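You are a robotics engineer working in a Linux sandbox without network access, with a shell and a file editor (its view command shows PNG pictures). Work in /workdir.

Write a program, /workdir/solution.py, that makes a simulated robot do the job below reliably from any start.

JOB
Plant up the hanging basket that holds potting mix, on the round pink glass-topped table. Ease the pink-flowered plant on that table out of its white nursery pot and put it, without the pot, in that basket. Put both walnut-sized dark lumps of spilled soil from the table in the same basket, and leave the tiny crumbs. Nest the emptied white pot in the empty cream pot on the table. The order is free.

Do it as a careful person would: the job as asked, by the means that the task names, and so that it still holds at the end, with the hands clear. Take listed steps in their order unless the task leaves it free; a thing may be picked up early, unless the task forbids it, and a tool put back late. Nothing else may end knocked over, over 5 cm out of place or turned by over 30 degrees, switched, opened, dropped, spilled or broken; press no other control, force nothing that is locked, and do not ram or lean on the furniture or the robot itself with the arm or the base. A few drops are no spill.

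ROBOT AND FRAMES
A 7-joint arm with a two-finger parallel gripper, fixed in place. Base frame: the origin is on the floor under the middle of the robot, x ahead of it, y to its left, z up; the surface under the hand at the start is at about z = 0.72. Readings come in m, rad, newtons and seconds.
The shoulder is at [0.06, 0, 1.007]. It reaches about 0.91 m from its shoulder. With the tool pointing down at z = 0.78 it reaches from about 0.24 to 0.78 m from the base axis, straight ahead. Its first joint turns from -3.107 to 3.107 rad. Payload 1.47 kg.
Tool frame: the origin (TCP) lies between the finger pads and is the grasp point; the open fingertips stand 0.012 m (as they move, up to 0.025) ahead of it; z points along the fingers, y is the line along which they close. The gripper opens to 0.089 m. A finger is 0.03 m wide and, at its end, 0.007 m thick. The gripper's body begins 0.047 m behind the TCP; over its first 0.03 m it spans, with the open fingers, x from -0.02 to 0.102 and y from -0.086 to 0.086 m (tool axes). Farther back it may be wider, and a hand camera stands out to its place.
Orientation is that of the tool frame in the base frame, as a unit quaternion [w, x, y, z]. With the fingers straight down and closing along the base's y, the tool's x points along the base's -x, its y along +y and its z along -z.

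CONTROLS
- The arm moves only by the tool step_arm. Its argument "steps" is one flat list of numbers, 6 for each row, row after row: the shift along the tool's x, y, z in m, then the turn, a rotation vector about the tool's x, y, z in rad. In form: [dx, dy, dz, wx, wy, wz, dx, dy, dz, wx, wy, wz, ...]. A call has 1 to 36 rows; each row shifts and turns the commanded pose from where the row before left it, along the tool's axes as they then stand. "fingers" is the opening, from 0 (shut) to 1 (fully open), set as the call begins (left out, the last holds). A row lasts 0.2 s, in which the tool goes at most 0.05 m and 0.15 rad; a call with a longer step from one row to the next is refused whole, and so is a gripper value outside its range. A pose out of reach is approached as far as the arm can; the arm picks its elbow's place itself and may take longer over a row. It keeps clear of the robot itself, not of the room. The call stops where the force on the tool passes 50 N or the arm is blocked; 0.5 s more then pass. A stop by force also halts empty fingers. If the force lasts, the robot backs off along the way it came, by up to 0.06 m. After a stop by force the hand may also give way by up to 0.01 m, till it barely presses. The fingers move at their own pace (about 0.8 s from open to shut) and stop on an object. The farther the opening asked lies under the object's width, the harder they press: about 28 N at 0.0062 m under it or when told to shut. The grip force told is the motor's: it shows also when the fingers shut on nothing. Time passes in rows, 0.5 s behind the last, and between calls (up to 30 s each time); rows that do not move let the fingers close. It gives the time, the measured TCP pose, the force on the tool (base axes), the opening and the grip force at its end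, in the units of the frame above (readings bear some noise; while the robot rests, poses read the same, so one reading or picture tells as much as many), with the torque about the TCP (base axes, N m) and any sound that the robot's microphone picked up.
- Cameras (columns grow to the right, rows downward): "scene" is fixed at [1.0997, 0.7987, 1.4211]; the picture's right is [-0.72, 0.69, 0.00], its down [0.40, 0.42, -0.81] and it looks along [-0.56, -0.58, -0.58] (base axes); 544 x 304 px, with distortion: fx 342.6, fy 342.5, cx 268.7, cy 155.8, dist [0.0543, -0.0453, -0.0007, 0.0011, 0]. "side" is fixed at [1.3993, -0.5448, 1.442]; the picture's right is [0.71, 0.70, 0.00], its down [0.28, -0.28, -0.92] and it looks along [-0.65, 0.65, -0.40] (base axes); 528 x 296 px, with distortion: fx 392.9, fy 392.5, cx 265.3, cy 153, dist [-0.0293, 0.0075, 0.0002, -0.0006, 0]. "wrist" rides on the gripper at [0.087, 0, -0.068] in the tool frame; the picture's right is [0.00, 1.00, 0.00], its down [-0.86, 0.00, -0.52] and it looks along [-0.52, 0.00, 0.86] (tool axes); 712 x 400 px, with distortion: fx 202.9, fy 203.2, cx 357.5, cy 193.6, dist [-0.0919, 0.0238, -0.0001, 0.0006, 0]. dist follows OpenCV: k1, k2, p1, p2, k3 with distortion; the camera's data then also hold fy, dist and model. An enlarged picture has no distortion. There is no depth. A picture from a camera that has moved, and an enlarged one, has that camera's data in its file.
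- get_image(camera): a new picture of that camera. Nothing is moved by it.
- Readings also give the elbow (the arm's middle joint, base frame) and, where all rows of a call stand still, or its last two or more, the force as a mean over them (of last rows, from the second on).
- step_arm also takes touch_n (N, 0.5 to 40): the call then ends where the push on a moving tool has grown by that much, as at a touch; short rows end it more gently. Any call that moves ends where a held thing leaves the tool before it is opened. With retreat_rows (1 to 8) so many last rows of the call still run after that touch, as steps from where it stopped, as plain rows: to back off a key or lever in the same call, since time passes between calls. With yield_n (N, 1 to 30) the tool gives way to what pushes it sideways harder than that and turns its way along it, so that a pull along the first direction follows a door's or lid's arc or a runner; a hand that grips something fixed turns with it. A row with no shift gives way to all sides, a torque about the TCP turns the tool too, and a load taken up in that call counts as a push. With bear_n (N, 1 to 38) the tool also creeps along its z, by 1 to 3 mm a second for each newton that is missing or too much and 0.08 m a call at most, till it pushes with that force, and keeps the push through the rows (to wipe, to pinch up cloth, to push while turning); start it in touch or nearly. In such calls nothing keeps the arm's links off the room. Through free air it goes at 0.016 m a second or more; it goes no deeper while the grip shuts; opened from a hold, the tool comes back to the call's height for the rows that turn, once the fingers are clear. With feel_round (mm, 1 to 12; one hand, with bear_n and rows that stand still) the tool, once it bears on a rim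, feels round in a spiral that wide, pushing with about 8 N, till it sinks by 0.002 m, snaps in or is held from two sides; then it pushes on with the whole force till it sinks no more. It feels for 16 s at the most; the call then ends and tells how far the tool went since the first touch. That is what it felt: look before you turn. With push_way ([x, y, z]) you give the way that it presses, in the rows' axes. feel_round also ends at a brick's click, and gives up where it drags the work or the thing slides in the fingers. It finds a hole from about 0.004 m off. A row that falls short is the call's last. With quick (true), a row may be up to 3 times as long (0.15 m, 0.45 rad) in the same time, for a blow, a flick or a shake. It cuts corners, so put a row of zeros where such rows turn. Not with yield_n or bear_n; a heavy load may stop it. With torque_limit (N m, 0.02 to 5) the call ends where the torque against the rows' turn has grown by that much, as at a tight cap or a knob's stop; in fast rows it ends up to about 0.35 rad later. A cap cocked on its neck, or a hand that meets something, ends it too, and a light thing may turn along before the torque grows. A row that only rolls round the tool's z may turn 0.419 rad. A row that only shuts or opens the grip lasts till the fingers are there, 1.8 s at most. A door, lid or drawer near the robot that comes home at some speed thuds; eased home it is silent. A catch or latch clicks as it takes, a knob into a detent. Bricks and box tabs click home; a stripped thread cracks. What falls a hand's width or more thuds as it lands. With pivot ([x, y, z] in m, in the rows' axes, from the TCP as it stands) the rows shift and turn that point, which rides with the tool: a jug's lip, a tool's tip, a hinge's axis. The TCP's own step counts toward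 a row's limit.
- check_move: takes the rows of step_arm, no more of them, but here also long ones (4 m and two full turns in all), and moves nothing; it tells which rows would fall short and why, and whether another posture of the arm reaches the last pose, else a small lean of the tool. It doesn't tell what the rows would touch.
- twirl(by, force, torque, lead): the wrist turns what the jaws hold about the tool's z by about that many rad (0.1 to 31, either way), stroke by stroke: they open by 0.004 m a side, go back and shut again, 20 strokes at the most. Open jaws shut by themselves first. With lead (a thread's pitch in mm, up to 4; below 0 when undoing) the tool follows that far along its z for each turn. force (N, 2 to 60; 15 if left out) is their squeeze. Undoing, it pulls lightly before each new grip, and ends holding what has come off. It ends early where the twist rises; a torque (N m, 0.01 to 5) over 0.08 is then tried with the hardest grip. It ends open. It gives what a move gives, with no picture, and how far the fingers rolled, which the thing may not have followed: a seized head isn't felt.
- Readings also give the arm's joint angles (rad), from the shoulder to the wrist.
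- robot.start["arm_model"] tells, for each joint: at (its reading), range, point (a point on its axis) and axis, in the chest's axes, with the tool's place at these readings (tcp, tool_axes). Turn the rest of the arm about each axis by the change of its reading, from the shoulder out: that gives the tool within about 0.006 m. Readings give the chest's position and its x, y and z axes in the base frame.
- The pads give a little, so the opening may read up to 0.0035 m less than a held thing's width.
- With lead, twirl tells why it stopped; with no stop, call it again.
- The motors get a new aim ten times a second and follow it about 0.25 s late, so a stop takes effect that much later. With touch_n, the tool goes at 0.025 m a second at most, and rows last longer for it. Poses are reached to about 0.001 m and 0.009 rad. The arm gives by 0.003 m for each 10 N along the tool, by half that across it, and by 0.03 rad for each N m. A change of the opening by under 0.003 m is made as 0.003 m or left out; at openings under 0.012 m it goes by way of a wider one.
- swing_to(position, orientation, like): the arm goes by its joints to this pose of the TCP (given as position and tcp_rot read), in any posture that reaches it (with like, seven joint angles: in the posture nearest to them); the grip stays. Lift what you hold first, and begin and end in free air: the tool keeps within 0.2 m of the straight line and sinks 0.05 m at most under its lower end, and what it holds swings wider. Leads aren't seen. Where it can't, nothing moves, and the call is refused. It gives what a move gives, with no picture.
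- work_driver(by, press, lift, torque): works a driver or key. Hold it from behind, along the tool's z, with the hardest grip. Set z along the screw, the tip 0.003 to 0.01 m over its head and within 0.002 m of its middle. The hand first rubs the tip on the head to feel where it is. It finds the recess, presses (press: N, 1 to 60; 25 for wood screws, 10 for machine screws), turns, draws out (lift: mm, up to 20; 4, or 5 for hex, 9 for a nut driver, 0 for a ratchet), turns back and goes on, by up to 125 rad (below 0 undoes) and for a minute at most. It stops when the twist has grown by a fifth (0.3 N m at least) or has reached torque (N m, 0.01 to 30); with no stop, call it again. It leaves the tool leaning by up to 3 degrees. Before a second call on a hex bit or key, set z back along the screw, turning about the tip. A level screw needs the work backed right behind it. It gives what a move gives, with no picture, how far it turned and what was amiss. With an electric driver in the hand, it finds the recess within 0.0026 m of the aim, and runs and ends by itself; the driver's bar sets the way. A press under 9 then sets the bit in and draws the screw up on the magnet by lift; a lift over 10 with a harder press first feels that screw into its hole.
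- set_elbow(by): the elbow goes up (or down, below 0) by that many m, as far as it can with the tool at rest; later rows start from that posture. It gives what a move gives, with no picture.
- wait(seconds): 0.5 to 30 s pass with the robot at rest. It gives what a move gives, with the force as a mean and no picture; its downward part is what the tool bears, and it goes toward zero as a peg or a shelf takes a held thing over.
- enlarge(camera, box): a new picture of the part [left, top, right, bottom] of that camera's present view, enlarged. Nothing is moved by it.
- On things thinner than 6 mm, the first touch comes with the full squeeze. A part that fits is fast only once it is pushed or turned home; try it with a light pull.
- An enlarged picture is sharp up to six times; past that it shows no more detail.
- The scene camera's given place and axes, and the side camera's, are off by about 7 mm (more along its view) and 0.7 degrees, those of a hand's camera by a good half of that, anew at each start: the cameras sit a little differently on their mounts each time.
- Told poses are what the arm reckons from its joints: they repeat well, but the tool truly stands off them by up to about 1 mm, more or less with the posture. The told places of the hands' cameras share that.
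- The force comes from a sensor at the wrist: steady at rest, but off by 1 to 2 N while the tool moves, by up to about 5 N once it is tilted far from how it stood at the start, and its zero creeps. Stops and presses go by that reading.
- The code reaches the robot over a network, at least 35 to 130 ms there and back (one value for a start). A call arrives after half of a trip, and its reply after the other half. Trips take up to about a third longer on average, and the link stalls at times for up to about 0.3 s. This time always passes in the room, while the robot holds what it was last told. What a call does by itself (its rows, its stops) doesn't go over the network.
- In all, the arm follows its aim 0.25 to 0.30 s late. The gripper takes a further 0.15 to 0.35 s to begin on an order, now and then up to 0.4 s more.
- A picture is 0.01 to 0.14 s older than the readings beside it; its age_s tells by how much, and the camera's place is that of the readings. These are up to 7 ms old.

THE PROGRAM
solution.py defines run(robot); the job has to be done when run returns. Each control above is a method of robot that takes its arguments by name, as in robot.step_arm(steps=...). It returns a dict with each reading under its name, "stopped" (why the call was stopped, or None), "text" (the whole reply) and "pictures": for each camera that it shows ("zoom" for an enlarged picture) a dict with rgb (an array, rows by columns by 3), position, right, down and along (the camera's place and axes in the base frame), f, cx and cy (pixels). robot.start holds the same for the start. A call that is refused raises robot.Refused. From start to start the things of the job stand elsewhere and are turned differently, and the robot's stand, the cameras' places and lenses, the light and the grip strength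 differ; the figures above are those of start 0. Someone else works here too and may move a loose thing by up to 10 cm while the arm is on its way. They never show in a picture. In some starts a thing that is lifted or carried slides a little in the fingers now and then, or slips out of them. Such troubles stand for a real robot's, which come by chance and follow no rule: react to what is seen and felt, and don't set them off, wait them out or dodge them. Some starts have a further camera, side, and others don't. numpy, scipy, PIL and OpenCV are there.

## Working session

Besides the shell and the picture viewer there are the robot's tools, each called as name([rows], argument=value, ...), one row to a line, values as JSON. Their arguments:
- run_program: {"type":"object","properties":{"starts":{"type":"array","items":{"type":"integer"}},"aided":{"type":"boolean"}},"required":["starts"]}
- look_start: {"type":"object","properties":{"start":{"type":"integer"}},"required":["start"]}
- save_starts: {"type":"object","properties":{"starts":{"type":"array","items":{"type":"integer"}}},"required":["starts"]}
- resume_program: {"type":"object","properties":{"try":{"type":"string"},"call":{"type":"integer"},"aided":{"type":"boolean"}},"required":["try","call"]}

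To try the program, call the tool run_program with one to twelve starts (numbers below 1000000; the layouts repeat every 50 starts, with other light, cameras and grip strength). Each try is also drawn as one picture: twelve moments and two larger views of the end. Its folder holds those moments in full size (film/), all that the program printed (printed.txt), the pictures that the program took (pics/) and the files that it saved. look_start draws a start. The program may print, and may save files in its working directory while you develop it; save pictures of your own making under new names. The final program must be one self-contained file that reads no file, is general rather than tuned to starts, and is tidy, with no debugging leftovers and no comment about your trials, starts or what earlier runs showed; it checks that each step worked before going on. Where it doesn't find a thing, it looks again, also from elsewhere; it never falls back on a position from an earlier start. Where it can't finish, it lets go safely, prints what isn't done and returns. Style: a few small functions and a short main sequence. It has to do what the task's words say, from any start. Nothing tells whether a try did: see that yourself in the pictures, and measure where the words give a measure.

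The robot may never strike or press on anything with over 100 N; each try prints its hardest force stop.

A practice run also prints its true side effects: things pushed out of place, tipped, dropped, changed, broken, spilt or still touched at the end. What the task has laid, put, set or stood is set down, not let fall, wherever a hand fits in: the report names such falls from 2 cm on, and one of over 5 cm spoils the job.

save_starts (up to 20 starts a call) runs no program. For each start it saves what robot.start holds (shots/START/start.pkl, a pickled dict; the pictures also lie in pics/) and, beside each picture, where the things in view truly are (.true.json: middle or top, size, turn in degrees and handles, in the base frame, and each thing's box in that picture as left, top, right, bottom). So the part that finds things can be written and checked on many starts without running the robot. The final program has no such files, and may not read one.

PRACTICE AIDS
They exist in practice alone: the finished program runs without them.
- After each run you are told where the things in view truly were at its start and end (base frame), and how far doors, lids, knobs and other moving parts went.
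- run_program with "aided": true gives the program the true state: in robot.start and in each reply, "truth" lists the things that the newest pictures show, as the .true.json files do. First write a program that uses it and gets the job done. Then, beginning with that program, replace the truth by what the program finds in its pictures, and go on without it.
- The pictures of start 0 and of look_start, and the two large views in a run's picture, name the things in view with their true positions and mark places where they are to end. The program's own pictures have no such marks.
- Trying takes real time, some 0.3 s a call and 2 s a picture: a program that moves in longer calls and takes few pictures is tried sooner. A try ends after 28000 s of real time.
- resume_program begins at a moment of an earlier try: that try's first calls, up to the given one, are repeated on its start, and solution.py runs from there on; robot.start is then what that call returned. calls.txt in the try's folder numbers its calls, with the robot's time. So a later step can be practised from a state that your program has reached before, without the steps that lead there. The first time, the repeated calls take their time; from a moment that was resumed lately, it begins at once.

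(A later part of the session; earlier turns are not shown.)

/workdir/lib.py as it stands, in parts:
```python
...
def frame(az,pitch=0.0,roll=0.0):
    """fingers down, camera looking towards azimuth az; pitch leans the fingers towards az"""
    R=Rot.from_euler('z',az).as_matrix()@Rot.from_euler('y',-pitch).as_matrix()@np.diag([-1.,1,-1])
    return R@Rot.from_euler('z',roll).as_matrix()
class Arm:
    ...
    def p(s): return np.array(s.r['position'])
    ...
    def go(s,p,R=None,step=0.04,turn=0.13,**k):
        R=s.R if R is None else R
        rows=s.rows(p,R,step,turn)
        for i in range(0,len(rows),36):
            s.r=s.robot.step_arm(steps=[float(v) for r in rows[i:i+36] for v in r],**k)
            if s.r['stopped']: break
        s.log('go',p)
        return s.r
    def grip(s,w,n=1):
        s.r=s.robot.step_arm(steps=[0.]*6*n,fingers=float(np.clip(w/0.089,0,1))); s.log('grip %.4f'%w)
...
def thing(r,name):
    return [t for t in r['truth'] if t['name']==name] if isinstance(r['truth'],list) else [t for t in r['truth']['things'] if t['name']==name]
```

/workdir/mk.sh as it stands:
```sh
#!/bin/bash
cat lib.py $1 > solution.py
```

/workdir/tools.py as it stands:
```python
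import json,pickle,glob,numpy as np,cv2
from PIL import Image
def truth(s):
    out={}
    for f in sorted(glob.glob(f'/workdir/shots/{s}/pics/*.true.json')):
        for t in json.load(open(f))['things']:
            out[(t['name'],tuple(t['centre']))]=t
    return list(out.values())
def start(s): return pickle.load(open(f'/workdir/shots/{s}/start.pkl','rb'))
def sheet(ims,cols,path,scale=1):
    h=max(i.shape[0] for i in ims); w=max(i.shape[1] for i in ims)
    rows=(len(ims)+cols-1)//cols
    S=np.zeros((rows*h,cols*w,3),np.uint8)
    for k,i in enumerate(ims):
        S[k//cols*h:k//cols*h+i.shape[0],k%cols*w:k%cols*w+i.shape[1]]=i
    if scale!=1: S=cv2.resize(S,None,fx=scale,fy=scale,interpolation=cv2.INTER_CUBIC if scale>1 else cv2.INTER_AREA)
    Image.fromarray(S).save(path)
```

View /workdir/v/a.png

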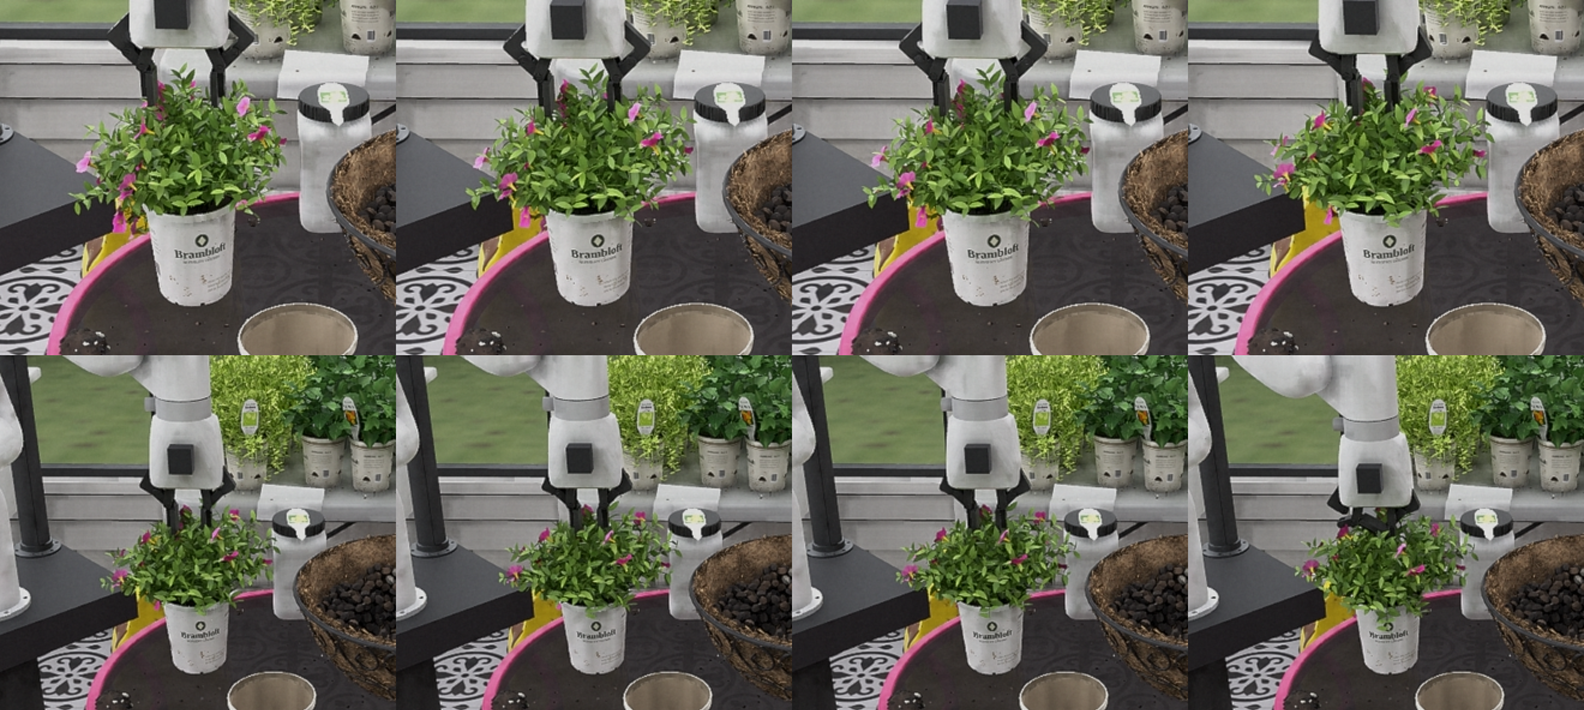

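```bash
cd /workdir; cat > e3.py <<'E'
def run(robot):
    a=Arm(robot); a.log=lambda *x:None
    P=np.array(thing(robot.start,'pink calibrachoa plant')[0]['centre'][:2])
    a.go([*P,1.08],frame(-0.3))
    a.grip(0.0,5)
    robot.get_image(camera='wrist')
    k=int(round(robot.start['position'][1]*1e4))
    mode={4131:0,2724:1,-1051:2,99:3}[k]
    angs=[(0,45),(90,135),(180,225),(270,315)][mode]
    for ang in angs:
      u=np.array([np.cos(np.radians(ang)),np.sin(np.radians(ang))])
      az=(np.radians(ang)+np.pi/2)%np.pi-np.pi/2-np.pi/2
      az=az if az<-0.01 else az-np.pi
      for rad in (0.14,0.12,0.10,0.08,0.06,0.04,0.02,0.0):
        q=P+rad*u
        a.go([*q,1.05],frame(az))
        a.go([*q,1.02],frame(az))
        a.go([*q,0.87],frame(az),touch_n=2.0,step=0.01)
        r=a.r
        pl=thing(r,'pink calibrachoa plant')
        print(ang,rad,'tip z %.3f'%(a.p[2]-0.025),r['ft_force'],bool(r['stopped']),[t['now'] for t in thing(r,'pink calibrachoa shoots')],[(t['centre'][:2],t['yaw']) for t in pl])
        a.go([*q,1.05],frame(az))
E
./mk.sh e3.py
```

```text
(no output)
```

run_program(starts=[0,1,2,3], aided=true)

```text
start 0: the program ran to its end; ended at 118 s after 67 calls; force stops 0; side effects: none; picture: runs/006_start0/film.png
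truly, at the start (base frame, m): pink calibrachoa plant middle [0.413, 0.158, 0.776], turned -45.0 degrees; planted hanging basket middle [0.679, 0.379, 0.798], turned -35.0 degrees; soil clod middle [0.441, -0.01, 0.736], turned 29.0 degrees; soil clod middle [0.57, 0.038, 0.732], turned -29.0 degrees; pink calibrachoa nursery pot middle [0.413, 0.158, 0.781], turned -165.0 degrees; spare nursery pot middle [0.707, 0.057, 0.781], turned -45.0 degrees; plant label middle [0.417, 0.374, 0.89], turned 51.0 degrees; plant food jar lid middle [0.395, 0.393, 0.88], turned -39.0 degrees; pink calibrachoa shoots middle [0.412, 0.221, 0.901], turned to 0.2 degrees (shut 0.0, open -50.0); plant food jar middle [0.395, 0.393, 0.803], turned -39.0 degrees; pink calibrachoa shoots middle [0.343, 0.167, 0.874], turned to 0.2 degrees (shut 0.0, open -50.0); pink calibrachoa shoots middle [0.473, 0.154, 0.904], turned to 0.1 degrees (shut 0.0, open -50.0); pink calibrachoa shoots middle [0.419, 0.096, 0.896], turned to 0.1 degrees (shut 0.0, open -50.0); basket hanger hook middle [0.481, 0.474, 0.723], turned 15.0 degrees
truly, at the end (base frame, m): pink calibrachoa plant middle [0.413, 0.158, 0.776], turned -45.0 degrees; planted hanging basket middle [0.679, 0.379, 0.798], turned -35.0 degrees; soil clod middle [0.441, -0.01, 0.736], turned 29.0 degrees; soil clod middle [0.57, 0.038, 0.732], turned -29.0 degrees; pink calibrachoa nursery pot middle [0.412, 0.158, 0.781], turned -164.0 degrees; spare nursery pot middle [0.707, 0.057, 0.781], turned -45.0 degrees; pink calibrachoa shoots middle [0.474, 0.154, 0.904], turned to 0.3 degrees (shut 0.0, open -50.0); pink calibrachoa shoots middle [0.412, 0.221, 0.901], turned to 0.5 degrees (shut 0.0, open -50.0); pink calibrachoa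 shoots middle [0.419, 0.095, 0.895], turned to 0.7 degrees (shut 0.0, open -50.0); pink calibrachoa shoots middle [0.342, 0.166, 0.872], turned to 1.6 degrees (shut 0.0, open -50.0); plant label middle [0.417, 0.374, 0.89], turned 51.0 degrees; plant food jar lid middle [0.395, 0.393, 0.88], turned -39.0 degrees; plant food jar middle [0.395, 0.393, 0.803], turned -39.0 degrees; soil crumb middle [0.339, 0.305, 0.724], turned -45.0 degrees; basket hanger cord middle [0.498, 0.392, 0.723]
truly, parts that move: pink calibrachoa shoots turns from 0 (shut) to -50 (open) degrees: 0.2 at the start, -0.1 to 2.5 on the way, 0.5 at the end; pink calibrachoa shoots turns from 0 (shut) to -50 (open) degrees: 0.2 at the start, 0.2 to 1.6 on the way, 1.6 at the end; pink calibrachoa shoots turns from 0 (shut) to -50 (open) degrees: 0.1 at the start, -0.7 to 3.5 on the way, 0.3 at the end; pink calibrachoa shoots turns from 0 (shut) to -50 (open) degrees: 0.1 at the start, 0.1 to 0.7 on the way, 0.7 at the end; pink calibrachoa shoots turns from 0 (shut) to -50 (open) degrees: 0.6 at the start, 0.6 to 0.6 on the way, 0.6 at the end; pink calibrachoa shoots turns from 0 (shut) to -50 (open) degrees: 0.2 at the start, 0.2 to 0.3 on the way, 0.3 at the end; pink calibrachoa shoots turns from 0 (shut) to -50 (open) degrees: -1.2 at the start, -1.2 to 9 on the way, 0.5 at the end; pink calibrachoa shoots turns from 0 (shut) to -50 (open) degrees: 0.2 at the start, 0.2 to 0.2 on the way, 0.2 at the end
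0 0.14 tip z 0.886 [0.2, 0.0, 0.3] True [-0.7, 0.2, 0.2, 0.2] [([0.413, 0.158], -44.0)]
0 0.12 tip z 0.906 [0.0, -0.2, 0.1] True [0.6, 0.2, 0.2, 0.3] [([0.413, 0.158], -44.0)]
0 0.1 tip z 0.941 [0.1, -0.4, 0.0] True [-1.2, 0.2, 0.2, 0.3] [([0.412, 0.159], -43.0)]
0 0.08 tip z 0.969 [0.4, -0.6, 1.1] True [0.2, 0.2, 0.2, 0.3] [([0.412, 0.159], -43.0)]
0 0.06 tip z 0.970 [0.2, -0.2, 0.2] True [0.2, 0.2, 0.2, 0.4] [([0.412, 0.159], -43.0)]
0 0.04 tip z 0.969 [0.1, -0.1, 0.5] True [0.6, 0.2, 0.2, 0.4] [([0.412, 0.159], -43.0)]
0 0.02 tip z 0.944 [-0.1, 0.2, 0.9] True [9.0, 0.2, 0.2, 0.4] [([0.412, 0.159], -43.0)]
0 0.0 tip z 0.954 [0.1, -0.4, 0.6] True [0.5, 0.2, 0.2, 0.4] [([0.412, 0.159], -43.0)]
45 0.14 tip z 0.844 [0.2, 0.1, 0.5] False [0.3, 3.0, 0.2, 0.5] [([0.413, 0.158], -44.0)]
45 0.12 tip z 0.878 [0.0, 0.0, -0.1] True [0.0, 1.3, 0.2, 0.5] [([0.413, 0.158], -44.0)]
45 0.1 tip z 0.892 [0.3, 0.4, 1.1] True [2.5, 3.5, 0.2, 0.5] [([0.413, 0.158], -45.0)]
45 0.08 tip z 0.937 [0.1, -0.3, 0.2] True [0.4, 1.3, 0.3, 0.5] [([0.413, 0.158], -45.0)]
45 0.06 tip z 0.964 [-0.2, -0.3, 0.2] True [0.6, -0.1, 0.3, 0.5] [([0.413, 0.158], -44.0)]
45 0.04 tip z 0.923 [-0.2, 0.0, 0.1] True [13.4, 13.0, 0.7, 0.5] [([0.413, 0.157], -44.0)]
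45 0.02 tip z 0.907 [0.1, -0.4, -0.1] True [16.4, 15.2, 0.7, 2.3] [([0.413, 0.157], -45.0)]
45 0.0 tip z 0.955 [0.2, -0.3, 0.8] True [0.3, 0.5, 0.7, 1.5] [([0.413, 0.158], -45.0)]

start 1: the program ran to its end; ended at 119 s after 67 calls; force stops 0; side effects: none; picture: runs/006_start1/film.png
truly, at the start (base frame, m): pink calibrachoa plant middle [0.378, 0.264, 0.776], turned -45.0 degrees; planted hanging basket middle [0.643, 0.485, 0.798], turned -35.0 degrees; soil clod middle [0.48, 0.066, 0.736], turned -14.0 degrees; soil clod middle [0.504, 0.161, 0.732], turned -119.0 degrees; pink calibrachoa nursery pot middle [0.378, 0.264, 0.781], turned -165.0 degrees; spare nursery pot middle [0.672, 0.163, 0.781], turned -45.0 degrees; pink calibrachoa shoots middle [0.438, 0.26, 0.904], turned to 0.1 degrees (shut 0.0, open -50.0); pink calibrachoa shoots middle [0.376, 0.327, 0.901], turned to 0.2 degrees (shut 0.0, open -50.0); pink calibrachoa shoots middle [0.383, 0.202, 0.896], turned to 0.1 degrees (shut 0.0, open -50.0); pink calibrachoa shoots middle [0.307, 0.273, 0.874], turned to 0.2 degrees (shut 0.0, open -50.0); plant label middle [0.382, 0.48, 0.89], turned 51.0 degrees; plant food jar lid middle [0.36, 0.499, 0.88], turned -39.0 degrees; plant food jar middle [0.36, 0.499, 0.803], turned -39.0 degrees
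truly, at the end (base frame, m): pink calibrachoa plant middle [0.388, 0.186, 0.776], turned -37.0 degrees; planted hanging basket middle [0.643, 0.485, 0.798], turned -35.0 degrees; soil clod middle [0.48, 0.066, 0.736], turned -14.0 degrees; soil clod middle [0.504, 0.161, 0.732], turned -119.0 degrees; pink calibrachoa nursery pot middle [0.388, 0.186, 0.781], turned -157.0 degrees; spare nursery pot middle [0.672, 0.163, 0.781], turned -45.0 degrees; pink calibrachoa shoots middle [0.378, 0.249, 0.9], turned to 1.0 degrees (shut 0.0, open -50.0); pink calibrachoa shoots middle [0.449, 0.19, 0.904], turned to 0.2 degrees (shut 0.0, open -50.0); pink calibrachoa shoots middle [0.317, 0.185, 0.874], turned to 0.2 degrees (shut 0.0, open -50.0); pink calibrachoa shoots middle [0.402, 0.125, 0.896], turned to 0.2 degrees (shut 0.0, open -50.0); plant label middle [0.382, 0.48, 0.89], turned 51.0 degrees; plant food jar lid middle [0.36, 0.499, 0.88], turned -39.0 degrees; soil crumb middle [0.346, 0.326, 0.725], turned -45.0 degrees; plant food jar middle [0.36, 0.499, 0.803], turned -39.0 degrees; soil crumb middle [0.304, 0.411, 0.724], turned -45.0 degrees; basket hanger cord middle [0.462, 0.498, 0.723]
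truly, parts that move: pink calibrachoa shoots turns from 0 (shut) to -50 (open) degrees: 0.1 at the start, 0.1 to 0.1 on the way, 0.1 at the end; pink calibrachoa shoots turns from 0 (shut) to -50 (open) degrees: 0.2 at the start, 0.2 to 0.2 on the way, 0.2 at the end; pink calibrachoa shoots turns from 0 (shut) to -50 (open) degrees: 0.1 at the start, 0.1 to 0.1 on the way, 0.1 at the end; pink calibrachoa shoots turns from 0 (shut) to -50 (open) degrees: 0.2 at the start, 0.2 to 0.2 on the way, 0.2 at the end; pink calibrachoa shoots turns from 0 (shut) to -50 (open) degrees: 1.3 at the start, 1.3 to 1.3 on the way, 1.3 at the end; pink calibrachoa shoots turns from 0 (shut) to -50 (open) degrees: 0.2 at the start, 0.2 to 0.2 on the way, 0.2 at the end; pink calibrachoa shoots turns from 0 (shut) to -50 (open) degrees: 0.1 at the start, 0.1 to 0.1 on the way, 0.1 at the end; pink calibrachoa shoots turns from 0 (shut) to -50 (open) degrees: 0.1 at the start, 0.1 to 0.1 on the way, 0.1 at the end
90 0.14 tip z 0.881 [0.1, 0.1, 0.0] True [1.3, 0.2, 0.1, 0.1] [([0.378, 0.26], -45.0)]
90 0.12 tip z 0.918 [-0.3, -0.2, -0.5] True [0.6, 0.1, 0.2, 0.1] [([0.377, 0.244], -44.0)]
90 0.1 tip z 0.925 [0.2, -0.2, -0.1] True [1.1, 0.1, 0.2, 0.1] [([0.377, 0.239], -44.0)]
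90 0.08 tip z 0.934 [-0.1, -0.1, 0.1] True [0.4, 0.1, 0.2, 0.1] [([0.378, 0.23], -43.0)]
90 0.06 tip z 0.943 [0.2, -0.1, -0.5] True [0.7, 0.1, 0.2, 0.1] [([0.379, 0.221], -42.0)]
90 0.04 tip z 0.951 [0.1, 0.1, -0.2] True [0.8, 0.1, 0.2, 0.1] [([0.379, 0.214], -42.0)]
90 0.02 tip z 0.960 [0.1, 0.2, 1.0] True [0.7, 0.1, 0.2, 0.2] [([0.379, 0.214], -42.0)]
90 0.0 tip z 0.971 [-0.1, 0.0, -0.1] True [1.0, 0.1, 0.2, 0.2] [([0.379, 0.214], -42.0)]
135 0.14 tip z 0.844 [0.2, 0.0, 0.0] False [1.0, 0.2, 0.1, 0.2] [([0.379, 0.214], -42.0)]
135 0.12 tip z 0.875 [0.0, -0.2, -0.2] True [1.2, 0.2, 0.1, 0.2] [([0.38, 0.21], -41.0)]
135 0.1 tip z 0.883 [0.1, 0.1, 0.0] True [0.8, 0.2, 0.1, 0.2] [([0.382, 0.204], -40.0)]
135 0.08 tip z 0.898 [0.3, -0.2, -0.1] True [1.2, 0.2, 0.2, 0.2] [([0.386, 0.194], -39.0)]
135 0.06 tip z 0.933 [0.1, 0.4, 0.2] True [1.1, 0.2, 0.2, 0.2] [([0.387, 0.192], -38.0)]
135 0.04 tip z 0.943 [0.4, 0.0, 0.0] True [0.8, 0.2, 0.2, 0.2] [([0.388, 0.185], -37.0)]
135 0.02 tip z 0.949 [0.0, 0.4, 0.6] True [1.0, 0.2, 0.2, 0.2] [([0.388, 0.185], -37.0)]
135 0.0 tip z 0.958 [0.1, 0.4, 0.7] True [1.1, 0.2, 0.2, 0.2] [([0.388, 0.185], -37.0)]

start 2: the program ran to its end; ended at 82 s after 67 calls; force stops 0; side effects: none; picture: runs/006_start2/film.png
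truly, at the start (base frame, m): pink calibrachoa plant middle [0.413, 0.158, 0.776], turned -45.0 degrees; planted hanging basket middle [0.679, 0.379, 0.798], turned -35.0 degrees; soil clod middle [0.689, 0.007, 0.736], turned 60.0 degrees; soil clod middle [0.577, -0.034, 0.732], turned 152.0 degrees; pink calibrachoa nursery pot middle [0.413, 0.158, 0.781], turned -165.0 degrees; spare nursery pot middle [0.559, 0.088, 0.781], turned 139.0 degrees; pink calibrachoa shoots middle [0.419, 0.096, 0.896], turned to 0.1 degrees (shut 0.0, open -50.0); pink calibrachoa shoots middle [0.473, 0.154, 0.904], turned to 0.1 degrees (shut 0.0, open -50.0); pink calibrachoa shoots middle [0.343, 0.167, 0.874], turned to 0.2 degrees (shut 0.0, open -50.0); pink calibrachoa shoots middle [0.412, 0.221, 0.901], turned to 0.2 degrees (shut 0.0, open -50.0)
truly, at the end (base frame, m): pink calibrachoa plant middle [0.415, 0.162, 0.776], turned -47.0 degrees; planted hanging basket middle [0.679, 0.379, 0.798], turned -35.0 degrees; soil clod middle [0.689, 0.007, 0.736], turned 60.0 degrees; soil clod middle [0.577, -0.034, 0.732], turned 152.0 degrees; pink calibrachoa nursery pot middle [0.415, 0.162, 0.781], turned -167.0 degrees; spare nursery pot middle [0.559, 0.088, 0.781], turned 139.0 degrees; pink calibrachoa shoots middle [0.418, 0.099, 0.894], turned to 1.3 degrees (shut 0.0, open -50.0); pink calibrachoa shoots middle [0.475, 0.156, 0.904], turned to 0.1 degrees (shut 0.0, open -50.0); pink calibrachoa shoots middle [0.416, 0.225, 0.901], turned to 0.2 degrees (shut 0.0, open -50.0); pink calibrachoa shoots middle [0.345, 0.174, 0.874], turned to 0.2 degrees (shut 0.0, open -50.0); plant label middle [0.417, 0.374, 0.89], turned 51.0 degrees; plant food jar lid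 middle [0.395, 0.393, 0.88], turned -39.0 degrees; plant food jar middle [0.395, 0.393, 0.803], turned -39.0 degrees; soil crumb middle [0.339, 0.305, 0.724], turned -45.0 degrees; basket hanger cord middle [0.498, 0.392, 0.723]
truly, parts that move: pink calibrachoa shoots turns from 0 (shut) to -50 (open) degrees: 0.1 at the start, 0.1 to 0.1 on the way, 0.1 at the end; pink calibrachoa shoots turns from 0 (shut) to -50 (open) degrees: 0.1 at the start, 0.1 to 0.1 on the way, 0.1 at the end; pink calibrachoa shoots turns from 0 (shut) to -50 (open) degrees: 0.2 at the start, 0.2 to 0.2 on the way, 0.2 at the end; pink calibrachoa shoots turns from 0 (shut) to -50 (open) degrees: 0.2 at the start, 0.2 to 0.2 on the way, 0.2 at the end; pink calibrachoa shoots turns from 0 (shut) to -50 (open) degrees: 1.2 at the start, 1.2 to 1.4 on the way, 1.4 at the end; pink calibrachoa shoots turns from 0 (shut) to -50 (open) degrees: 0.2 at the start, 0.2 to 0.2 on the way, 0.2 at the end; pink calibrachoa shoots turns from 0 (shut) to -50 (open) degrees: 0.1 at the start, 0.1 to 0.1 on the way, 0.1 at the end; pink calibrachoa shoots turns from 0 (shut) to -50 (open) degrees: 0.2 at the start, 0.2 to 0.2 on the way, 0.2 at the end
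180 0.14 tip z 1.042 [0.1, -0.2, -0.2] False [0.2, 0.2, 0.1, 0.1] [([0.413, 0.158], -45.0)]
180 0.12 tip z 1.042 [0.0, 0.0, -0.1] False [0.2, 0.2, 0.1, 0.1] [([0.413, 0.158], -45.0)]
180 0.1 tip z 1.042 [-0.1, 0.0, -0.1] False [0.2, 0.2, 0.1, 0.1] [([0.413, 0.158], -45.0)]
180 0.08 tip z 1.042 [0.2, -0.1, -0.1] False [0.2, 0.2, 0.1, 0.1] [([0.413, 0.158], -45.0)]
180 0.06 tip z 1.042 [0.0, -0.2, -0.1] False [0.2, 0.2, 0.1, 0.1] [([0.413, 0.158], -45.0)]
180 0.04 tip z 1.042 [0.2, -0.1, -0.1] False [0.2, 0.2, 0.1, 0.1] [([0.413, 0.158], -45.0)]
180 0.02 tip z 1.042 [0.2, -0.2, -0.2] False [0.2, 0.2, 0.1, 0.1] [([0.413, 0.158], -45.0)]
180 0.0 tip z 1.042 [0.2, 0.0, 0.2] False [0.2, 0.2, 0.1, 0.1] [([0.413, 0.158], -45.0)]
225 0.14 tip z 0.850 [0.0, 0.0, 0.1] True [1.2, 0.2, 0.1, 0.2] [([0.414, 0.16], -46.0)]
225 0.12 tip z 0.867 [0.0, -0.1, 0.1] True [1.4, 0.2, 0.1, 0.2] [([0.414, 0.16], -46.0)]
225 0.1 tip z 0.904 [-0.1, -0.1, 0.1] True [0.8, 0.2, 0.1, 0.2] [([0.415, 0.162], -47.0)]
225 0.08 tip z 0.921 [-0.4, -0.4, 0.9] True [1.2, 0.2, 0.1, 0.2] [([0.415, 0.162], -47.0)]
225 0.06 tip z 0.939 [-0.1, -0.4, 0.5] True [1.4, 0.2, 0.1, 0.2] [([0.415, 0.162], -47.0)]
225 0.04 tip z 0.950 [0.0, -0.1, 0.2] False [1.3, 0.2, 0.1, 0.2] [([0.415, 0.162], -47.0)]
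225 0.02 tip z 0.994 [0.0, -0.2, 0.2] False [1.3, 0.1, 0.2, 0.2] [([0.415, 0.162], -47.0)]
225 0.0 tip z 1.022 [0.0, -0.2, 0.1] False [1.3, 0.1, 0.2, 0.2] [([0.415, 0.162], -47.0)]

start 3: the program ran to its end; ended at 59 s after 67 calls; force stops 0; side effects: none; picture: runs/006_start3/film.png
truly, at the start (base frame, m): pink calibrachoa plant middle [0.342, 0.228, 0.776], turned -45.0 degrees; planted hanging basket middle [0.608, 0.45, 0.798], turned -35.0 degrees; soil clod middle [0.515, 0.15, 0.736], turned 126.0 degrees; soil clod middle [0.469, 0.071, 0.732], turned 162.0 degrees; pink calibrachoa nursery pot middle [0.342, 0.229, 0.781], turned -165.0 degrees; spare nursery pot middle [0.636, 0.128, 0.781], turned -45.0 degrees; pink calibrachoa shoots middle [0.348, 0.167, 0.896], turned to 0.1 degrees (shut 0.0, open -50.0); pink calibrachoa shoots middle [0.403, 0.225, 0.904], turned to 0.1 degrees (shut 0.0, open -50.0); pink calibrachoa shoots middle [0.272, 0.237, 0.874], turned to 0.2 degrees (shut 0.0, open -50.0); pink calibrachoa shoots middle [0.341, 0.292, 0.901], turned to 0.2 degrees (shut 0.0, open -50.0)
truly, at the end (base frame, m): pink calibrachoa plant middle [0.342, 0.228, 0.776], turned -45.0 degrees; planted hanging basket middle [0.608, 0.45, 0.798], turned -35.0 degrees; soil clod middle [0.515, 0.15, 0.736], turned 126.0 degrees; soil clod middle [0.469, 0.071, 0.732], turned 162.0 degrees; pink calibrachoa nursery pot middle [0.342, 0.229, 0.781], turned -165.0 degrees; spare nursery pot middle [0.636, 0.128, 0.781], turned -45.0 degrees; pink calibrachoa shoots middle [0.403, 0.225, 0.904], turned to 0.1 degrees (shut 0.0, open -50.0); pink calibrachoa shoots middle [0.348, 0.167, 0.896], turned to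 0.1 degrees (shut 0.0, open -50.0); pink calibrachoa shoots middle [0.341, 0.292, 0.901], turned to 0.2 degrees (shut 0.0, open -50.0); pink calibrachoa shoots middle [0.272, 0.237, 0.874], turned to 0.2 degrees (shut 0.0, open -50.0); plant label middle [0.346, 0.444, 0.89], turned 51.0 degrees; plant food jar lid middle [0.324, 0.464, 0.88], turned -39.0 degrees; plant food jar middle [0.324, 0.464, 0.803], turned -39.0 degrees; soil crumb middle [0.265, 0.343, 0.725], turned -45.0 degrees; basket hanger cord middle [0.427, 0.462, 0.723]
truly, parts that move: pink calibrachoa shoots turns from 0 (shut) to -50 (open) degrees: 0.1 at the start, 0.1 to 0.1 on the way, 0.1 at the end; pink calibrachoa shoots turns from 0 (shut) to -50 (open) degrees: 0.1 at the start, 0.1 to 0.1 on the way, 0.1 at the end; pink calibrachoa shoots turns from 0 (shut) to -50 (open) degrees: 0.2 at the start, 0.2 to 0.2 on the way, 0.2 at the end; pink calibrachoa shoots turns from 0 (shut) to -50 (open) degrees: 0.2 at the start, 0.2 to 0.2 on the way, 0.2 at the end
270 0.14 tip z 1.052 [-0.2, 0.1, 0.3] False [0.1, 0.1, 0.2, 0.2] [([0.342, 0.228], -45.0)]
270 0.12 tip z 1.052 [-0.3, -0.1, 0.3] False [0.1, 0.1, 0.2, 0.2] [([0.342, 0.228], -45.0)]
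270 0.1 tip z 1.052 [-0.1, 0.3, 0.1] False [0.1, 0.1, 0.2, 0.2] [([0.342, 0.228], -45.0)]
270 0.08 tip z 1.052 [-0.1, 0.2, 0.1] False [0.1, 0.1, 0.2, 0.2] [([0.342, 0.228], -45.0)]
270 0.06 tip z 1.052 [-0.1, 0.1, 0.0] False [0.1, 0.1, 0.2, 0.2] [([0.342, 0.228], -45.0)]
270 0.04 tip z 1.052 [-0.2, 0.2, -0.1] False [0.1, 0.1, 0.2, 0.2] [([0.342, 0.228], -45.0)]
270 0.02 tip z 1.052 [-0.1, 0.0, 0.1] False [0.1, 0.1, 0.2, 0.2] [([0.342, 0.228], -45.0)]
270 0.0 tip z 1.052 [-0.1, 0.2, 0.1] False [0.1, 0.1, 0.2, 0.2] [([0.342, 0.228], -45.0)]
315 0.14 tip z 1.052 [0.1, 0.3, -0.1] False [0.1, 0.1, 0.2, 0.2] [([0.342, 0.228], -45.0)]
315 0.12 tip z 1.052 [0.0, 0.0, 0.0] False [0.1, 0.1, 0.2, 0.2] [([0.342, 0.228], -45.0)]
315 0.1 tip z 1.052 [0.0, 0.4, 0.1] False [0.1, 0.1, 0.2, 0.2] [([0.342, 0.228], -45.0)]
315 0.08 tip z 1.052 [0.0, 0.3, 0.0] False [0.1, 0.1, 0.2, 0.2] [([0.342, 0.228], -45.0)]
315 0.06 tip z 1.052 [-0.1, 0.1, 0.2] False [0.1, 0.1, 0.2, 0.2] [([0.342, 0.228], -45.0)]
315 0.04 tip z 1.052 [-0.2, 0.1, 0.1] False [0.1, 0.1, 0.2, 0.2] [([0.342, 0.228], -45.0)]
315 0.02 tip z 1.052 [-0.2, 0.3, 0.3] False [0.1, 0.1, 0.2, 0.2] [([0.342, 0.228], -45.0)]
315 0.0 tip z 1.052 [0.0, 0.2, 0.2] False [0.1, 0.1, 0.2, 0.2] [([0.342, 0.228], -45.0)]
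```

```bash
cd /workdir; ls runs; cat runs/00[6-9]*/printed.txt
```

```text
004_start0
005_start0
006_start0
006_start1
006_start2
006_start3
0 0.14 tip z 0.886 [0.2, 0.0, 0.3] True [-0.7, 0.2, 0.2, 0.2] [([0.413, 0.158], -44.0)]
0 0.12 tip z 0.906 [0.0, -0.2, 0.1] True [0.6, 0.2, 0.2, 0.3] [([0.413, 0.158], -44.0)]
0 0.1 tip z 0.941 [0.1, -0.4, 0.0] True [-1.2, 0.2, 0.2, 0.3] [([0.412, 0.159], -43.0)]
0 0.08 tip z 0.969 [0.4, -0.6, 1.1] True [0.2, 0.2, 0.2, 0.3] [([0.412, 0.159], -43.0)]
0 0.06 tip z 0.970 [0.2, -0.2, 0.2] True [0.2, 0.2, 0.2, 0.4] [([0.412, 0.159], -43.0)]
0 0.04 tip z 0.969 [0.1, -0.1, 0.5] True [0.6, 0.2, 0.2, 0.4] [([0.412, 0.159], -43.0)]
0 0.02 tip z 0.944 [-0.1, 0.2, 0.9] True [9.0, 0.2, 0.2, 0.4] [([0.412, 0.159], -43.0)]
0 0.0 tip z 0.954 [0.1, -0.4, 0.6] True [0.5, 0.2, 0.2, 0.4] [([0.412, 0.159], -43.0)]
45 0.14 tip z 0.844 [0.2, 0.1, 0.5] False [0.3, 3.0, 0.2, 0.5] [([0.413, 0.158], -44.0)]
45 0.12 tip z 0.878 [0.0, 0.0, -0.1] True [0.0, 1.3, 0.2, 0.5] [([0.413, 0.158], -44.0)]
45 0.1 tip z 0.892 [0.3, 0.4, 1.1] True [2.5, 3.5, 0.2, 0.5] [([0.413, 0.158], -45.0)]
45 0.08 tip z 0.937 [0.1, -0.3, 0.2] True [0.4, 1.3, 0.3, 0.5] [([0.413, 0.158], -45.0)]
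45 0.06 tip z 0.964 [-0.2, -0.3, 0.2] True [0.6, -0.1, 0.3, 0.5] [([0.413, 0.158], -44.0)]
45 0.04 tip z 0.923 [-0.2, 0.0, 0.1] True [13.4, 13.0, 0.7, 0.5] [([0.413, 0.157], -44.0)]
45 0.02 tip z 0.907 [0.1, -0.4, -0.1] True [16.4, 15.2, 0.7, 2.3] [([0.413, 0.157], -45.0)]
45 0.0 tip z 0.955 [0.2, -0.3, 0.8] True [0.3, 0.5, 0.7, 1.5] [([0.413, 0.158], -45.0)]
90 0.14 tip z 0.881 [0.1, 0.1, 0.0] True [1.3, 0.2, 0.1, 0.1] [([0.378, 0.26], -45.0)]
90 0.12 tip z 0.918 [-0.3, -0.2, -0.5] True [0.6, 0.1, 0.2, 0.1] [([0.377, 0.244], -44.0)]
90 0.1 tip z 0.925 [0.2, -0.2, -0.1] True [1.1, 0.1, 0.2, 0.1] [([0.377, 0.239], -44.0)]
90 0.08 tip z 0.934 [-0.1, -0.1, 0.1] True [0.4, 0.1, 0.2, 0.1] [([0.378, 0.23], -43.0)]
90 0.06 tip z 0.943 [0.2, -0.1, -0.5] True [0.7, 0.1, 0.2, 0.1] [([0.379, 0.221], -42.0)]
90 0.04 tip z 0.951 [0.1, 0.1, -0.2] True [0.8, 0.1, 0.2, 0.1] [([0.379, 0.214], -42.0)]
90 0.02 tip z 0.960 [0.1, 0.2, 1.0] True [0.7, 0.1, 0.2, 0.2] [([0.379, 0.214], -42.0)]
90 0.0 tip z 0.971 [-0.1, 0.0, -0.1] True [1.0, 0.1, 0.2, 0.2] [([0.379, 0.214], -42.0)]
135 0.14 tip z 0.844 [0.2, 0.0, 0.0] False [1.0, 0.2, 0.1, 0.2] [([0.379, 0.214], -42.0)]
135 0.12 tip z 0.875 [0.0, -0.2, -0.2] True [1.2, 0.2, 0.1, 0.2] [([0.38, 0.21], -41.0)]
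135 0.1 tip z 0.883 [0.1, 0.1, 0.0] True [0.8, 0.2, 0.1, 0.2] [([0.382, 0.204], -40.0)]
135 0.08 tip z 0.898 [0.3, -0.2, -0.1] True [1.2, 0.2, 0.2, 0.2] [([0.386, 0.194], -39.0)]
135 0.06 tip z 0.933 [0.1, 0.4, 0.2] True [1.1, 0.2, 0.2, 0.2] [([0.387, 0.192], -38.0)]
135 0.04 tip z 0.943 [0.4, 0.0, 0.0] True [0.8, 0.2, 0.2, 0.2] [([0.388, 0.185], -37.0)]
135 0.02 tip z 0.949 [0.0, 0.4, 0.6] True [1.0, 0.2, 0.2, 0.2] [([0.388, 0.185], -37.0)]
135 0.0 tip z 0.958 [0.1, 0.4, 0.7] True [1.1, 0.2, 0.2, 0.2] [([0.388, 0.185], -37.0)]
180 0.14 tip z 1.042 [0.1, -0.2, -0.2] False [0.2, 0.2, 0.1, 0.1] [([0.413, 0.158], -45.0)]
180 0.12 tip z 1.042 [0.0, 0.0, -0.1] False [0.2, 0.2, 0.1, 0.1] [([0.413, 0.158], -45.0)]
180 0.1 tip z 1.042 [-0.1, 0.0, -0.1] False [0.2, 0.2, 0.1, 0.1] [([0.413, 0.158], -45.0)]
180 0.08 tip z 1.042 [0.2, -0.1, -0.1] False [0.2, 0.2, 0.1, 0.1] [([0.413, 0.158], -45.0)]
180 0.06 tip z 1.042 [0.0, -0.2, -0.1] False [0.2, 0.2, 0.1, 0.1] [([0.413, 0.158], -45.0)]
180 0.04 tip z 1.042 [0.2, -0.1, -0.1] False [0.2, 0.2, 0.1, 0.1] [([0.413, 0.158], -45.0)]
180 0.02 tip z 1.042 [0.2, -0.2, -0.2] False [0.2, 0.2, 0.1, 0.1] [([0.413, 0.158], -45.0)]
180 0.0 tip z 1.042 [0.2, 0.0, 0.2] False [0.2, 0.2, 0.1, 0.1] [([0.413, 0.158], -45.0)]
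225 0.14 tip z 0.850 [0.0, 0.0, 0.1] True [1.2, 0.2, 0.1, 0.2] [([0.414, 0.16], -46.0)]
225 0.12 tip z 0.867 [0.0, -0.1, 0.1] True [1.4, 0.2, 0.1, 0.2] [([0.414, 0.16], -46.0)]
225 0.1 tip z 0.904 [-0.1, -0.1, 0.1] True [0.8, 0.2, 0.1, 0.2] [([0.415, 0.162], -47.0)]
225 0.08 tip z 0.921 [-0.4, -0.4, 0.9] True [1.2, 0.2, 0.1, 0.2] [([0.415, 0.162], -47.0)]
225 0.06 tip z 0.939 [-0.1, -0.4, 0.5] True [1.4, 0.2, 0.1, 0.2] [([0.415, 0.162], -47.0)]
225 0.04 tip z 0.950 [0.0, -0.1, 0.2] False [1.3, 0.2, 0.1, 0.2] [([0.415, 0.162], -47.0)]
225 0.02 tip z 0.994 [0.0, -0.2, 0.2] False [1.3, 0.1, 0.2, 0.2] [([0.415, 0.162], -47.0)]
225 0.0 tip z 1.022 [0.0, -0.2, 0.1] False [1.3, 0.1, 0.2, 0.2] [([0.415, 0.162], -47.0)]
270 0.14 tip z 1.052 [-0.2, 0.1, 0.3] False [0.1, 0.1, 0.2, 0.2] [([0.342, 0.228], -45.0)]
270 0.12 tip z 1.052 [-0.3, -0.1, 0.3] False [0.1, 0.1, 0.2, 0.2] [([0.342, 0.228], -45.0)]
270 0.1 tip z 1.052 [-0.1, 0.3, 0.1] False [0.1, 0.1, 0.2, 0.2] [([0.342, 0.228], -45.0)]
270 0.08 tip z 1.052 [-0.1, 0.2, 0.1] False [0.1, 0.1, 0.2, 0.2] [([0.342, 0.228], -45.0)]
270 0.06 tip z 1.052 [-0.1, 0.1, 0.0] False [0.1, 0.1, 0.2, 0.2] [([0.342, 0.228], -45.0)]
270 0.04 tip z 1.052 [-0.2, 0.2, -0.1] False [0.1, 0.1, 0.2, 0.2] [([0.342, 0.228], -45.0)]
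270 0.02 tip z 1.052 [-0.1, 0.0, 0.1] False [0.1, 0.1, 0.2, 0.2] [([0.342, 0.228], -45.0)]
270 0.0 tip z 1.052 [-0.1, 0.2, 0.1] False [0.1, 0.1, 0.2, 0.2] [([0.342, 0.228], -45.0)]
315 0.14 tip z 1.052 [0.1, 0.3, -0.1] False [0.1, 0.1, 0.2, 0.2] [([0.342, 0.228], -45.0)]
315 0.12 tip z 1.052 [0.0, 0.0, 0.0] False [0.1, 0.1, 0.2, 0.2] [([0.342, 0.228], -45.0)]
315 0.1 tip z 1.052 [0.0, 0.4, 0.1] False [0.1, 0.1, 0.2, 0.2] [([0.342, 0.228], -45.0)]
315 0.08 tip z 1.052 [0.0, 0.3, 0.0] False [0.1, 0.1, 0.2, 0.2] [([0.342, 0.228], -45.0)]
315 0.06 tip z 1.052 [-0.1, 0.1, 0.2] False [0.1, 0.1, 0.2, 0.2] [([0.342, 0.228], -45.0)]
315 0.04 tip z 1.052 [-0.2, 0.1, 0.1] False [0.1, 0.1, 0.2, 0.2] [([0.342, 0.228], -45.0)]
315 0.02 tip z 1.052 [-0.2, 0.3, 0.3] False [0.1, 0.1, 0.2, 0.2] [([0.342, 0.228], -45.0)]
315 0.0 tip z 1.052 [0.0, 0.2, 0.2] False [0.1, 0.1, 0.2, 0.2] [([0.342, 0.228], -45.0)]
```

```bash
cd /workdir
cat > lib.py <<'E'
import numpy as np, cv2, json
from scipy.spatial.transform import Rotation as Rot
LOG=open('log.txt','w')
def log(*a): print(*a,file=LOG,flush=True)
def rot_of(r):
    w,x,y,z=r['tcp_rot']; return Rot.from_quat([x,y,z,w]).as_matrix()
def rv2m(v): return Rot.from_rotvec(v).as_matrix()
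def frame(az,pitch=0.0,roll=0.0):
    """fingers down, camera looking towards azimuth az; pitch leans the fingers towards az"""
    R=Rot.from_euler('z',az).as_matrix()@Rot.from_euler('y',-pitch).as_matrix()@np.diag([-1.,1,-1])
    return R@Rot.from_euler('z',roll).as_matrix()
class Kin:
    def __init__(s,st):
        m=st['arm_model']; c=np.array(st['chest position'])
        s.at=np.array(m['at']); s.lim=np.array(m['range']); s.pt=np.array(m['point'])+c
        s.ax=np.array(m['axis']); s.ax/=np.linalg.norm(s.ax,axis=1)[:,None]
        s.p0=np.array(st['position']); s.R0=rot_of(st)
    def fk(s,q):
        R=np.eye(3); t=np.zeros(3); P=[];A=[]
        for Ri,pt,ax in zip(rv2m(s.ax*(q-s.at)[:,None]),s.pt,s.ax):
            P.append(R@pt+t); A.append(R@ax)
            t=t+R@(pt-Ri@pt); R=R@Ri
        return R@s.p0+t,R@s.R0,np.array(P),np.array(A)
    def ik(s,q,p,R,n=4):
        q=np.array(q,float)
        for _ in range(n):
            pc,Rc,P,A=s.fk(q)
            e=np.r_[p-pc,0.3*Rot.from_matrix(R@Rc.T).as_rotvec()]
            J=np.vstack([np.cross(A,pc-P).T,0.3*A.T]); J[:,2]*=0.3
            d=J.T@np.linalg.solve(J@J.T+1e-4*np.eye(6),e); d[2]*=0.3
            q+=d*min(1,0.4/max(np.abs(d).max(),1e-9))
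        return q,np.linalg.norm(e)
class Arm:
    def __init__(s,robot):
        s.robot=robot; s.r=robot.start; s.kin=Kin(robot.start)
    @property
    def p(s): return np.array(s.r['position'])
    @property
    def R(s): return rot_of(s.r)
    @property
    def q(s): return np.array(s.r['joint angles'])
    @property
    def F(s): return np.array(s.r['ft_force'])
    def path(s,p,R,step,turn):
        p0,R0=s.p,s.R; p=np.array(p,float)
        c=np.cross(R0[:,2],R[:,2]); sw=c/max(np.linalg.norm(c),1e-9)*np.arctan2(np.linalg.norm(c),R0[:,2]@R[:,2])
        tw=Rot.from_matrix((rv2m(sw)@R0).T@R).as_rotvec()[2]
        pose=lambda u,tw:(p0+u*(p-p0),rv2m(sw*u)@R0@rv2m([0,0,tw*u]))
        if np.linalg.norm(sw)+abs(tw)>0.1 or np.linalg.norm(p-p0)>0.1:
            q=s.q
            for u in np.linspace(0,1,9)[1:]: q,_=s.kin.ik(q,*pose(u,tw),2)
            if abs(q[6])>np.pi+0.1: tw-=np.sign(q[6])*2*np.pi
        n=max(1,int(np.ceil(max(np.linalg.norm(p-p0)/step,np.hypot(np.linalg.norm(sw),tw)/turn))))
        return [pose(i/n,tw) for i in range(n+1)]
    def go(s,p,R=None,step=0.04,turn=0.13,**k):
        R=s.R if R is None else R
        P=s.path(p,R,step,turn)
        rows=[np.r_[a[1].T@(b[0]-a[0]),Rot.from_matrix(a[1].T@b[1]).as_rotvec()] for a,b in zip(P,P[1:])]
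        for i in range(0,len(rows),36):
            s.r=s.robot.step_arm(steps=[float(v) for r in rows[i:i+36] for v in r],**k)
            if s.r['stopped']: break
        s.log('go',p)
        e=np.linalg.norm(s.p-p); er=np.linalg.norm(Rot.from_matrix(s.R.T@R).as_rotvec())
        if not s.r['stopped'] and (e>0.006 or er>0.04): log('   SHORT',round(e,3),round(er,3),s.r['joint angles'],s.r['text'][:200].replace('\n',' '))
        return s.r
    def grip(s,w,n=1):
        s.r=s.robot.step_arm(steps=[0.]*6*n,fingers=float(np.clip(w/0.089,0,1))); s.log('grip %.4f'%w)
    def wait(s,t=0.5):
        s.r=s.robot.wait(seconds=t); s.log('wait')
    def log(s,tag,p=None):
        r=s.r
        log(tag,'->',np.round(r['position'],3),'F',r['ft_force'],'T',r['wrist_torque'],'w',r['grip_width'],r['finger_force'],(r['stopped'] or '')[8:50],*[ r[k] for k in r if 'sound' in k],state(r))
def thing(r,name):
    return [t for t in r.get('truth',[]) if t['name']==name]
def state(r):
    pl=thing(r,'pink calibrachoa plant'); po=thing(r,'pink calibrachoa nursery pot'); sh=thing(r,'pink calibrachoa shoots')
    if not pl: return ''
    pl=pl[0]; o={}
    for t in sh:
        d=np.array(t['pivot'])-pl['centre']; ax=t['axis']
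        o[int(round((np.degrees(np.arctan2(-ax[0],ax[1]))-pl['yaw']-45)/90))%4]=t['now']
    return '| pl %s y%d t%d'%(pl['centre'],pl['yaw'],pl['tilt'])+(' pot %s t%d'%(po[0]['centre'],po[0]['tilt']) if po else '')+' sh '+' '.join(str(o.get(i,'-')) for i in range(4))
def which(robot):
    import pickle
    return STARTS[round(robot.start['position'][0],3),round(robot.start['position'][1],3)]
E
python3 - <<'E' >> lib.py
from tools import *
print('STARTS=',{(round(start(s)['position'][0],3),round(start(s)['position'][1],3)):s for s in range(50)})
E
cat > e4.py <<'E'
def run(robot):
    a=Arm(robot)
    pl=lambda: np.array(thing(a.r,'pink calibrachoa plant')[0]['centre'][:2])
    P=pl()
    a.go([0.45,0.0,1.12],frame(-1.5))
    a.grip(0.0,5)
    log('stiffness, -y shoot, from top r=.07')
    a.go([P[0],P[1]-0.07,1.02],frame(-np.pi))
    for z in np.arange(0.995,0.93,-0.008):
        a.go([P[0],P[1]-0.07,z],frame(-np.pi)); a.wait()
        if a.F[2]>6: break
    a.go([P[0],P[1]-0.07,1.08],frame(-np.pi))
    P=pl()
    log('underside')
    R=frame(np.pi/2,1.45,np.pi/2)
    a.go([P[0]+0.05,P[1]-0.25,1.05],frame(np.pi/2,0.7,np.pi/2))
    a.go([P[0],P[1]-0.22,0.95],R)
    for rad in (0.11,0.09,0.07):
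        P=pl()
        a.go([P[0],P[1]-0.2,0.85],R)
        a.go([P[0],P[1]-0.2,0.82],R)
        a.go([P[0],P[1]-rad-0.025,0.82],R,touch_n=3)
        log('r',rad)
        for z in np.arange(0.828,0.90,0.008):
            a.go([P[0],P[1]-rad-0.025,z],R)
        robot.enlarge(camera='side',box=[100,110,260,225])
        a.go([P[0],P[1]-0.2,0.88],R)
E
./mk.sh e4.py
```

```text
(no output)
```

run_program(starts=[0], aided=true)

```text
start 0: the program ran to its end; ended at 82 s after 67 calls; force stops 0; side effects: none; picture: runs/007_start0/film.png
truly, at the start (base frame, m): pink calibrachoa plant middle [0.413, 0.158, 0.776], turned -45.0 degrees; planted hanging basket middle [0.679, 0.379, 0.798], turned -35.0 degrees; soil clod middle [0.441, -0.01, 0.736], turned 29.0 degrees; soil clod middle [0.57, 0.038, 0.732], turned -29.0 degrees; pink calibrachoa nursery pot middle [0.413, 0.158, 0.781], turned -165.0 degrees; spare nursery pot middle [0.707, 0.057, 0.781], turned -45.0 degrees; plant label middle [0.417, 0.374, 0.89], turned 51.0 degrees; plant food jar lid middle [0.395, 0.393, 0.88], turned -39.0 degrees; pink calibrachoa shoots middle [0.412, 0.221, 0.901], turned to 0.2 degrees (shut 0.0, open -50.0); plant food jar middle [0.395, 0.393, 0.803], turned -39.0 degrees; pink calibrachoa shoots middle [0.343, 0.167, 0.874], turned to 0.2 degrees (shut 0.0, open -50.0); pink calibrachoa shoots middle [0.473, 0.154, 0.904], turned to 0.1 degrees (shut 0.0, open -50.0); pink calibrachoa shoots middle [0.419, 0.096, 0.896], turned to 0.1 degrees (shut 0.0, open -50.0); basket hanger hook middle [0.481, 0.474, 0.723], turned 15.0 degrees
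truly, at the end (base frame, m): pink calibrachoa plant middle [0.412, 0.19, 0.776], turned -54.0 degrees; planted hanging basket middle [0.679, 0.379, 0.798], turned -35.0 degrees; soil clod middle [0.441, -0.01, 0.736], turned 29.0 degrees; soil clod middle [0.57, 0.038, 0.732], turned -29.0 degrees; pink calibrachoa nursery pot middle [0.412, 0.191, 0.781], turned -168.0 degrees; spare nursery pot middle [0.707, 0.057, 0.781], turned -45.0 degrees; pink calibrachoa shoots middle [0.408, 0.127, 0.895], turned to 1.0 degrees (shut 0.0, open -50.0); pink calibrachoa shoots middle [0.471, 0.177, 0.904], turned to 0.5 degrees (shut 0.0, open -50.0); pink calibrachoa shoots middle [0.343, 0.21, 0.873], turned to 0.6 degrees (shut 0.0, open -50.0); soil crumb middle [0.341, 0.168, 0.725], turned -45.0 degrees; pink calibrachoa shoots middle [0.42, 0.253, 0.901], turned to 0.6 degrees (shut 0.0, open -50.0); soil crumb middle [0.322, 0.209, 0.724], turned -45.0 degrees; soil crumb middle [0.368, 0.238, 0.725], turned -53.0 degrees; soil crumb middle [0.326, 0.242, 0.724], turned -45.0 degrees; plant label middle [0.417, 0.374, 0.89], turned 51.0 degrees; plant food jar lid middle [0.395, 0.393, 0.88], turned -39.0 degrees
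truly, parts that move: pink calibrachoa shoots turns from 0 (shut) to -50 (open) degrees: 0.2 at the start, 0.2 to 0.2 on the way, 0.2 at the end; pink calibrachoa shoots turns from 0 (shut) to -50 (open) degrees: 0.2 at the start, 0.2 to 0.2 on the way, 0.2 at the end; pink calibrachoa shoots turns from 0 (shut) to -50 (open) degrees: 0.1 at the start, 0.1 to 0.2 on the way, 0.2 at the end; pink calibrachoa shoots turns from 0 (shut) to -50 (open) degrees: 0.1 at the start, 0.1 to 0.8 on the way, 0.8 at the end; pink calibrachoa shoots turns from 0 (shut) to -50 (open) degrees: 7.3 at the start, 7.3 to 7.3 on the way, 7.3 at the end; pink calibrachoa shoots turns from 0 (shut) to -50 (open) degrees: 7.7 at the start, 7.7 to 7.7 on the way, 7.7 at the end; pink calibrachoa shoots turns from 0 (shut) to -50 (open) degrees: 0.2 at the start, 0.2 to 0.2 on the way, 0.2 at the end; pink calibrachoa shoots turns from 0 (shut) to -50 (open) degrees: 0.3 at the start, 0.3 to 0.3 on the way, 0.3 at the end
```

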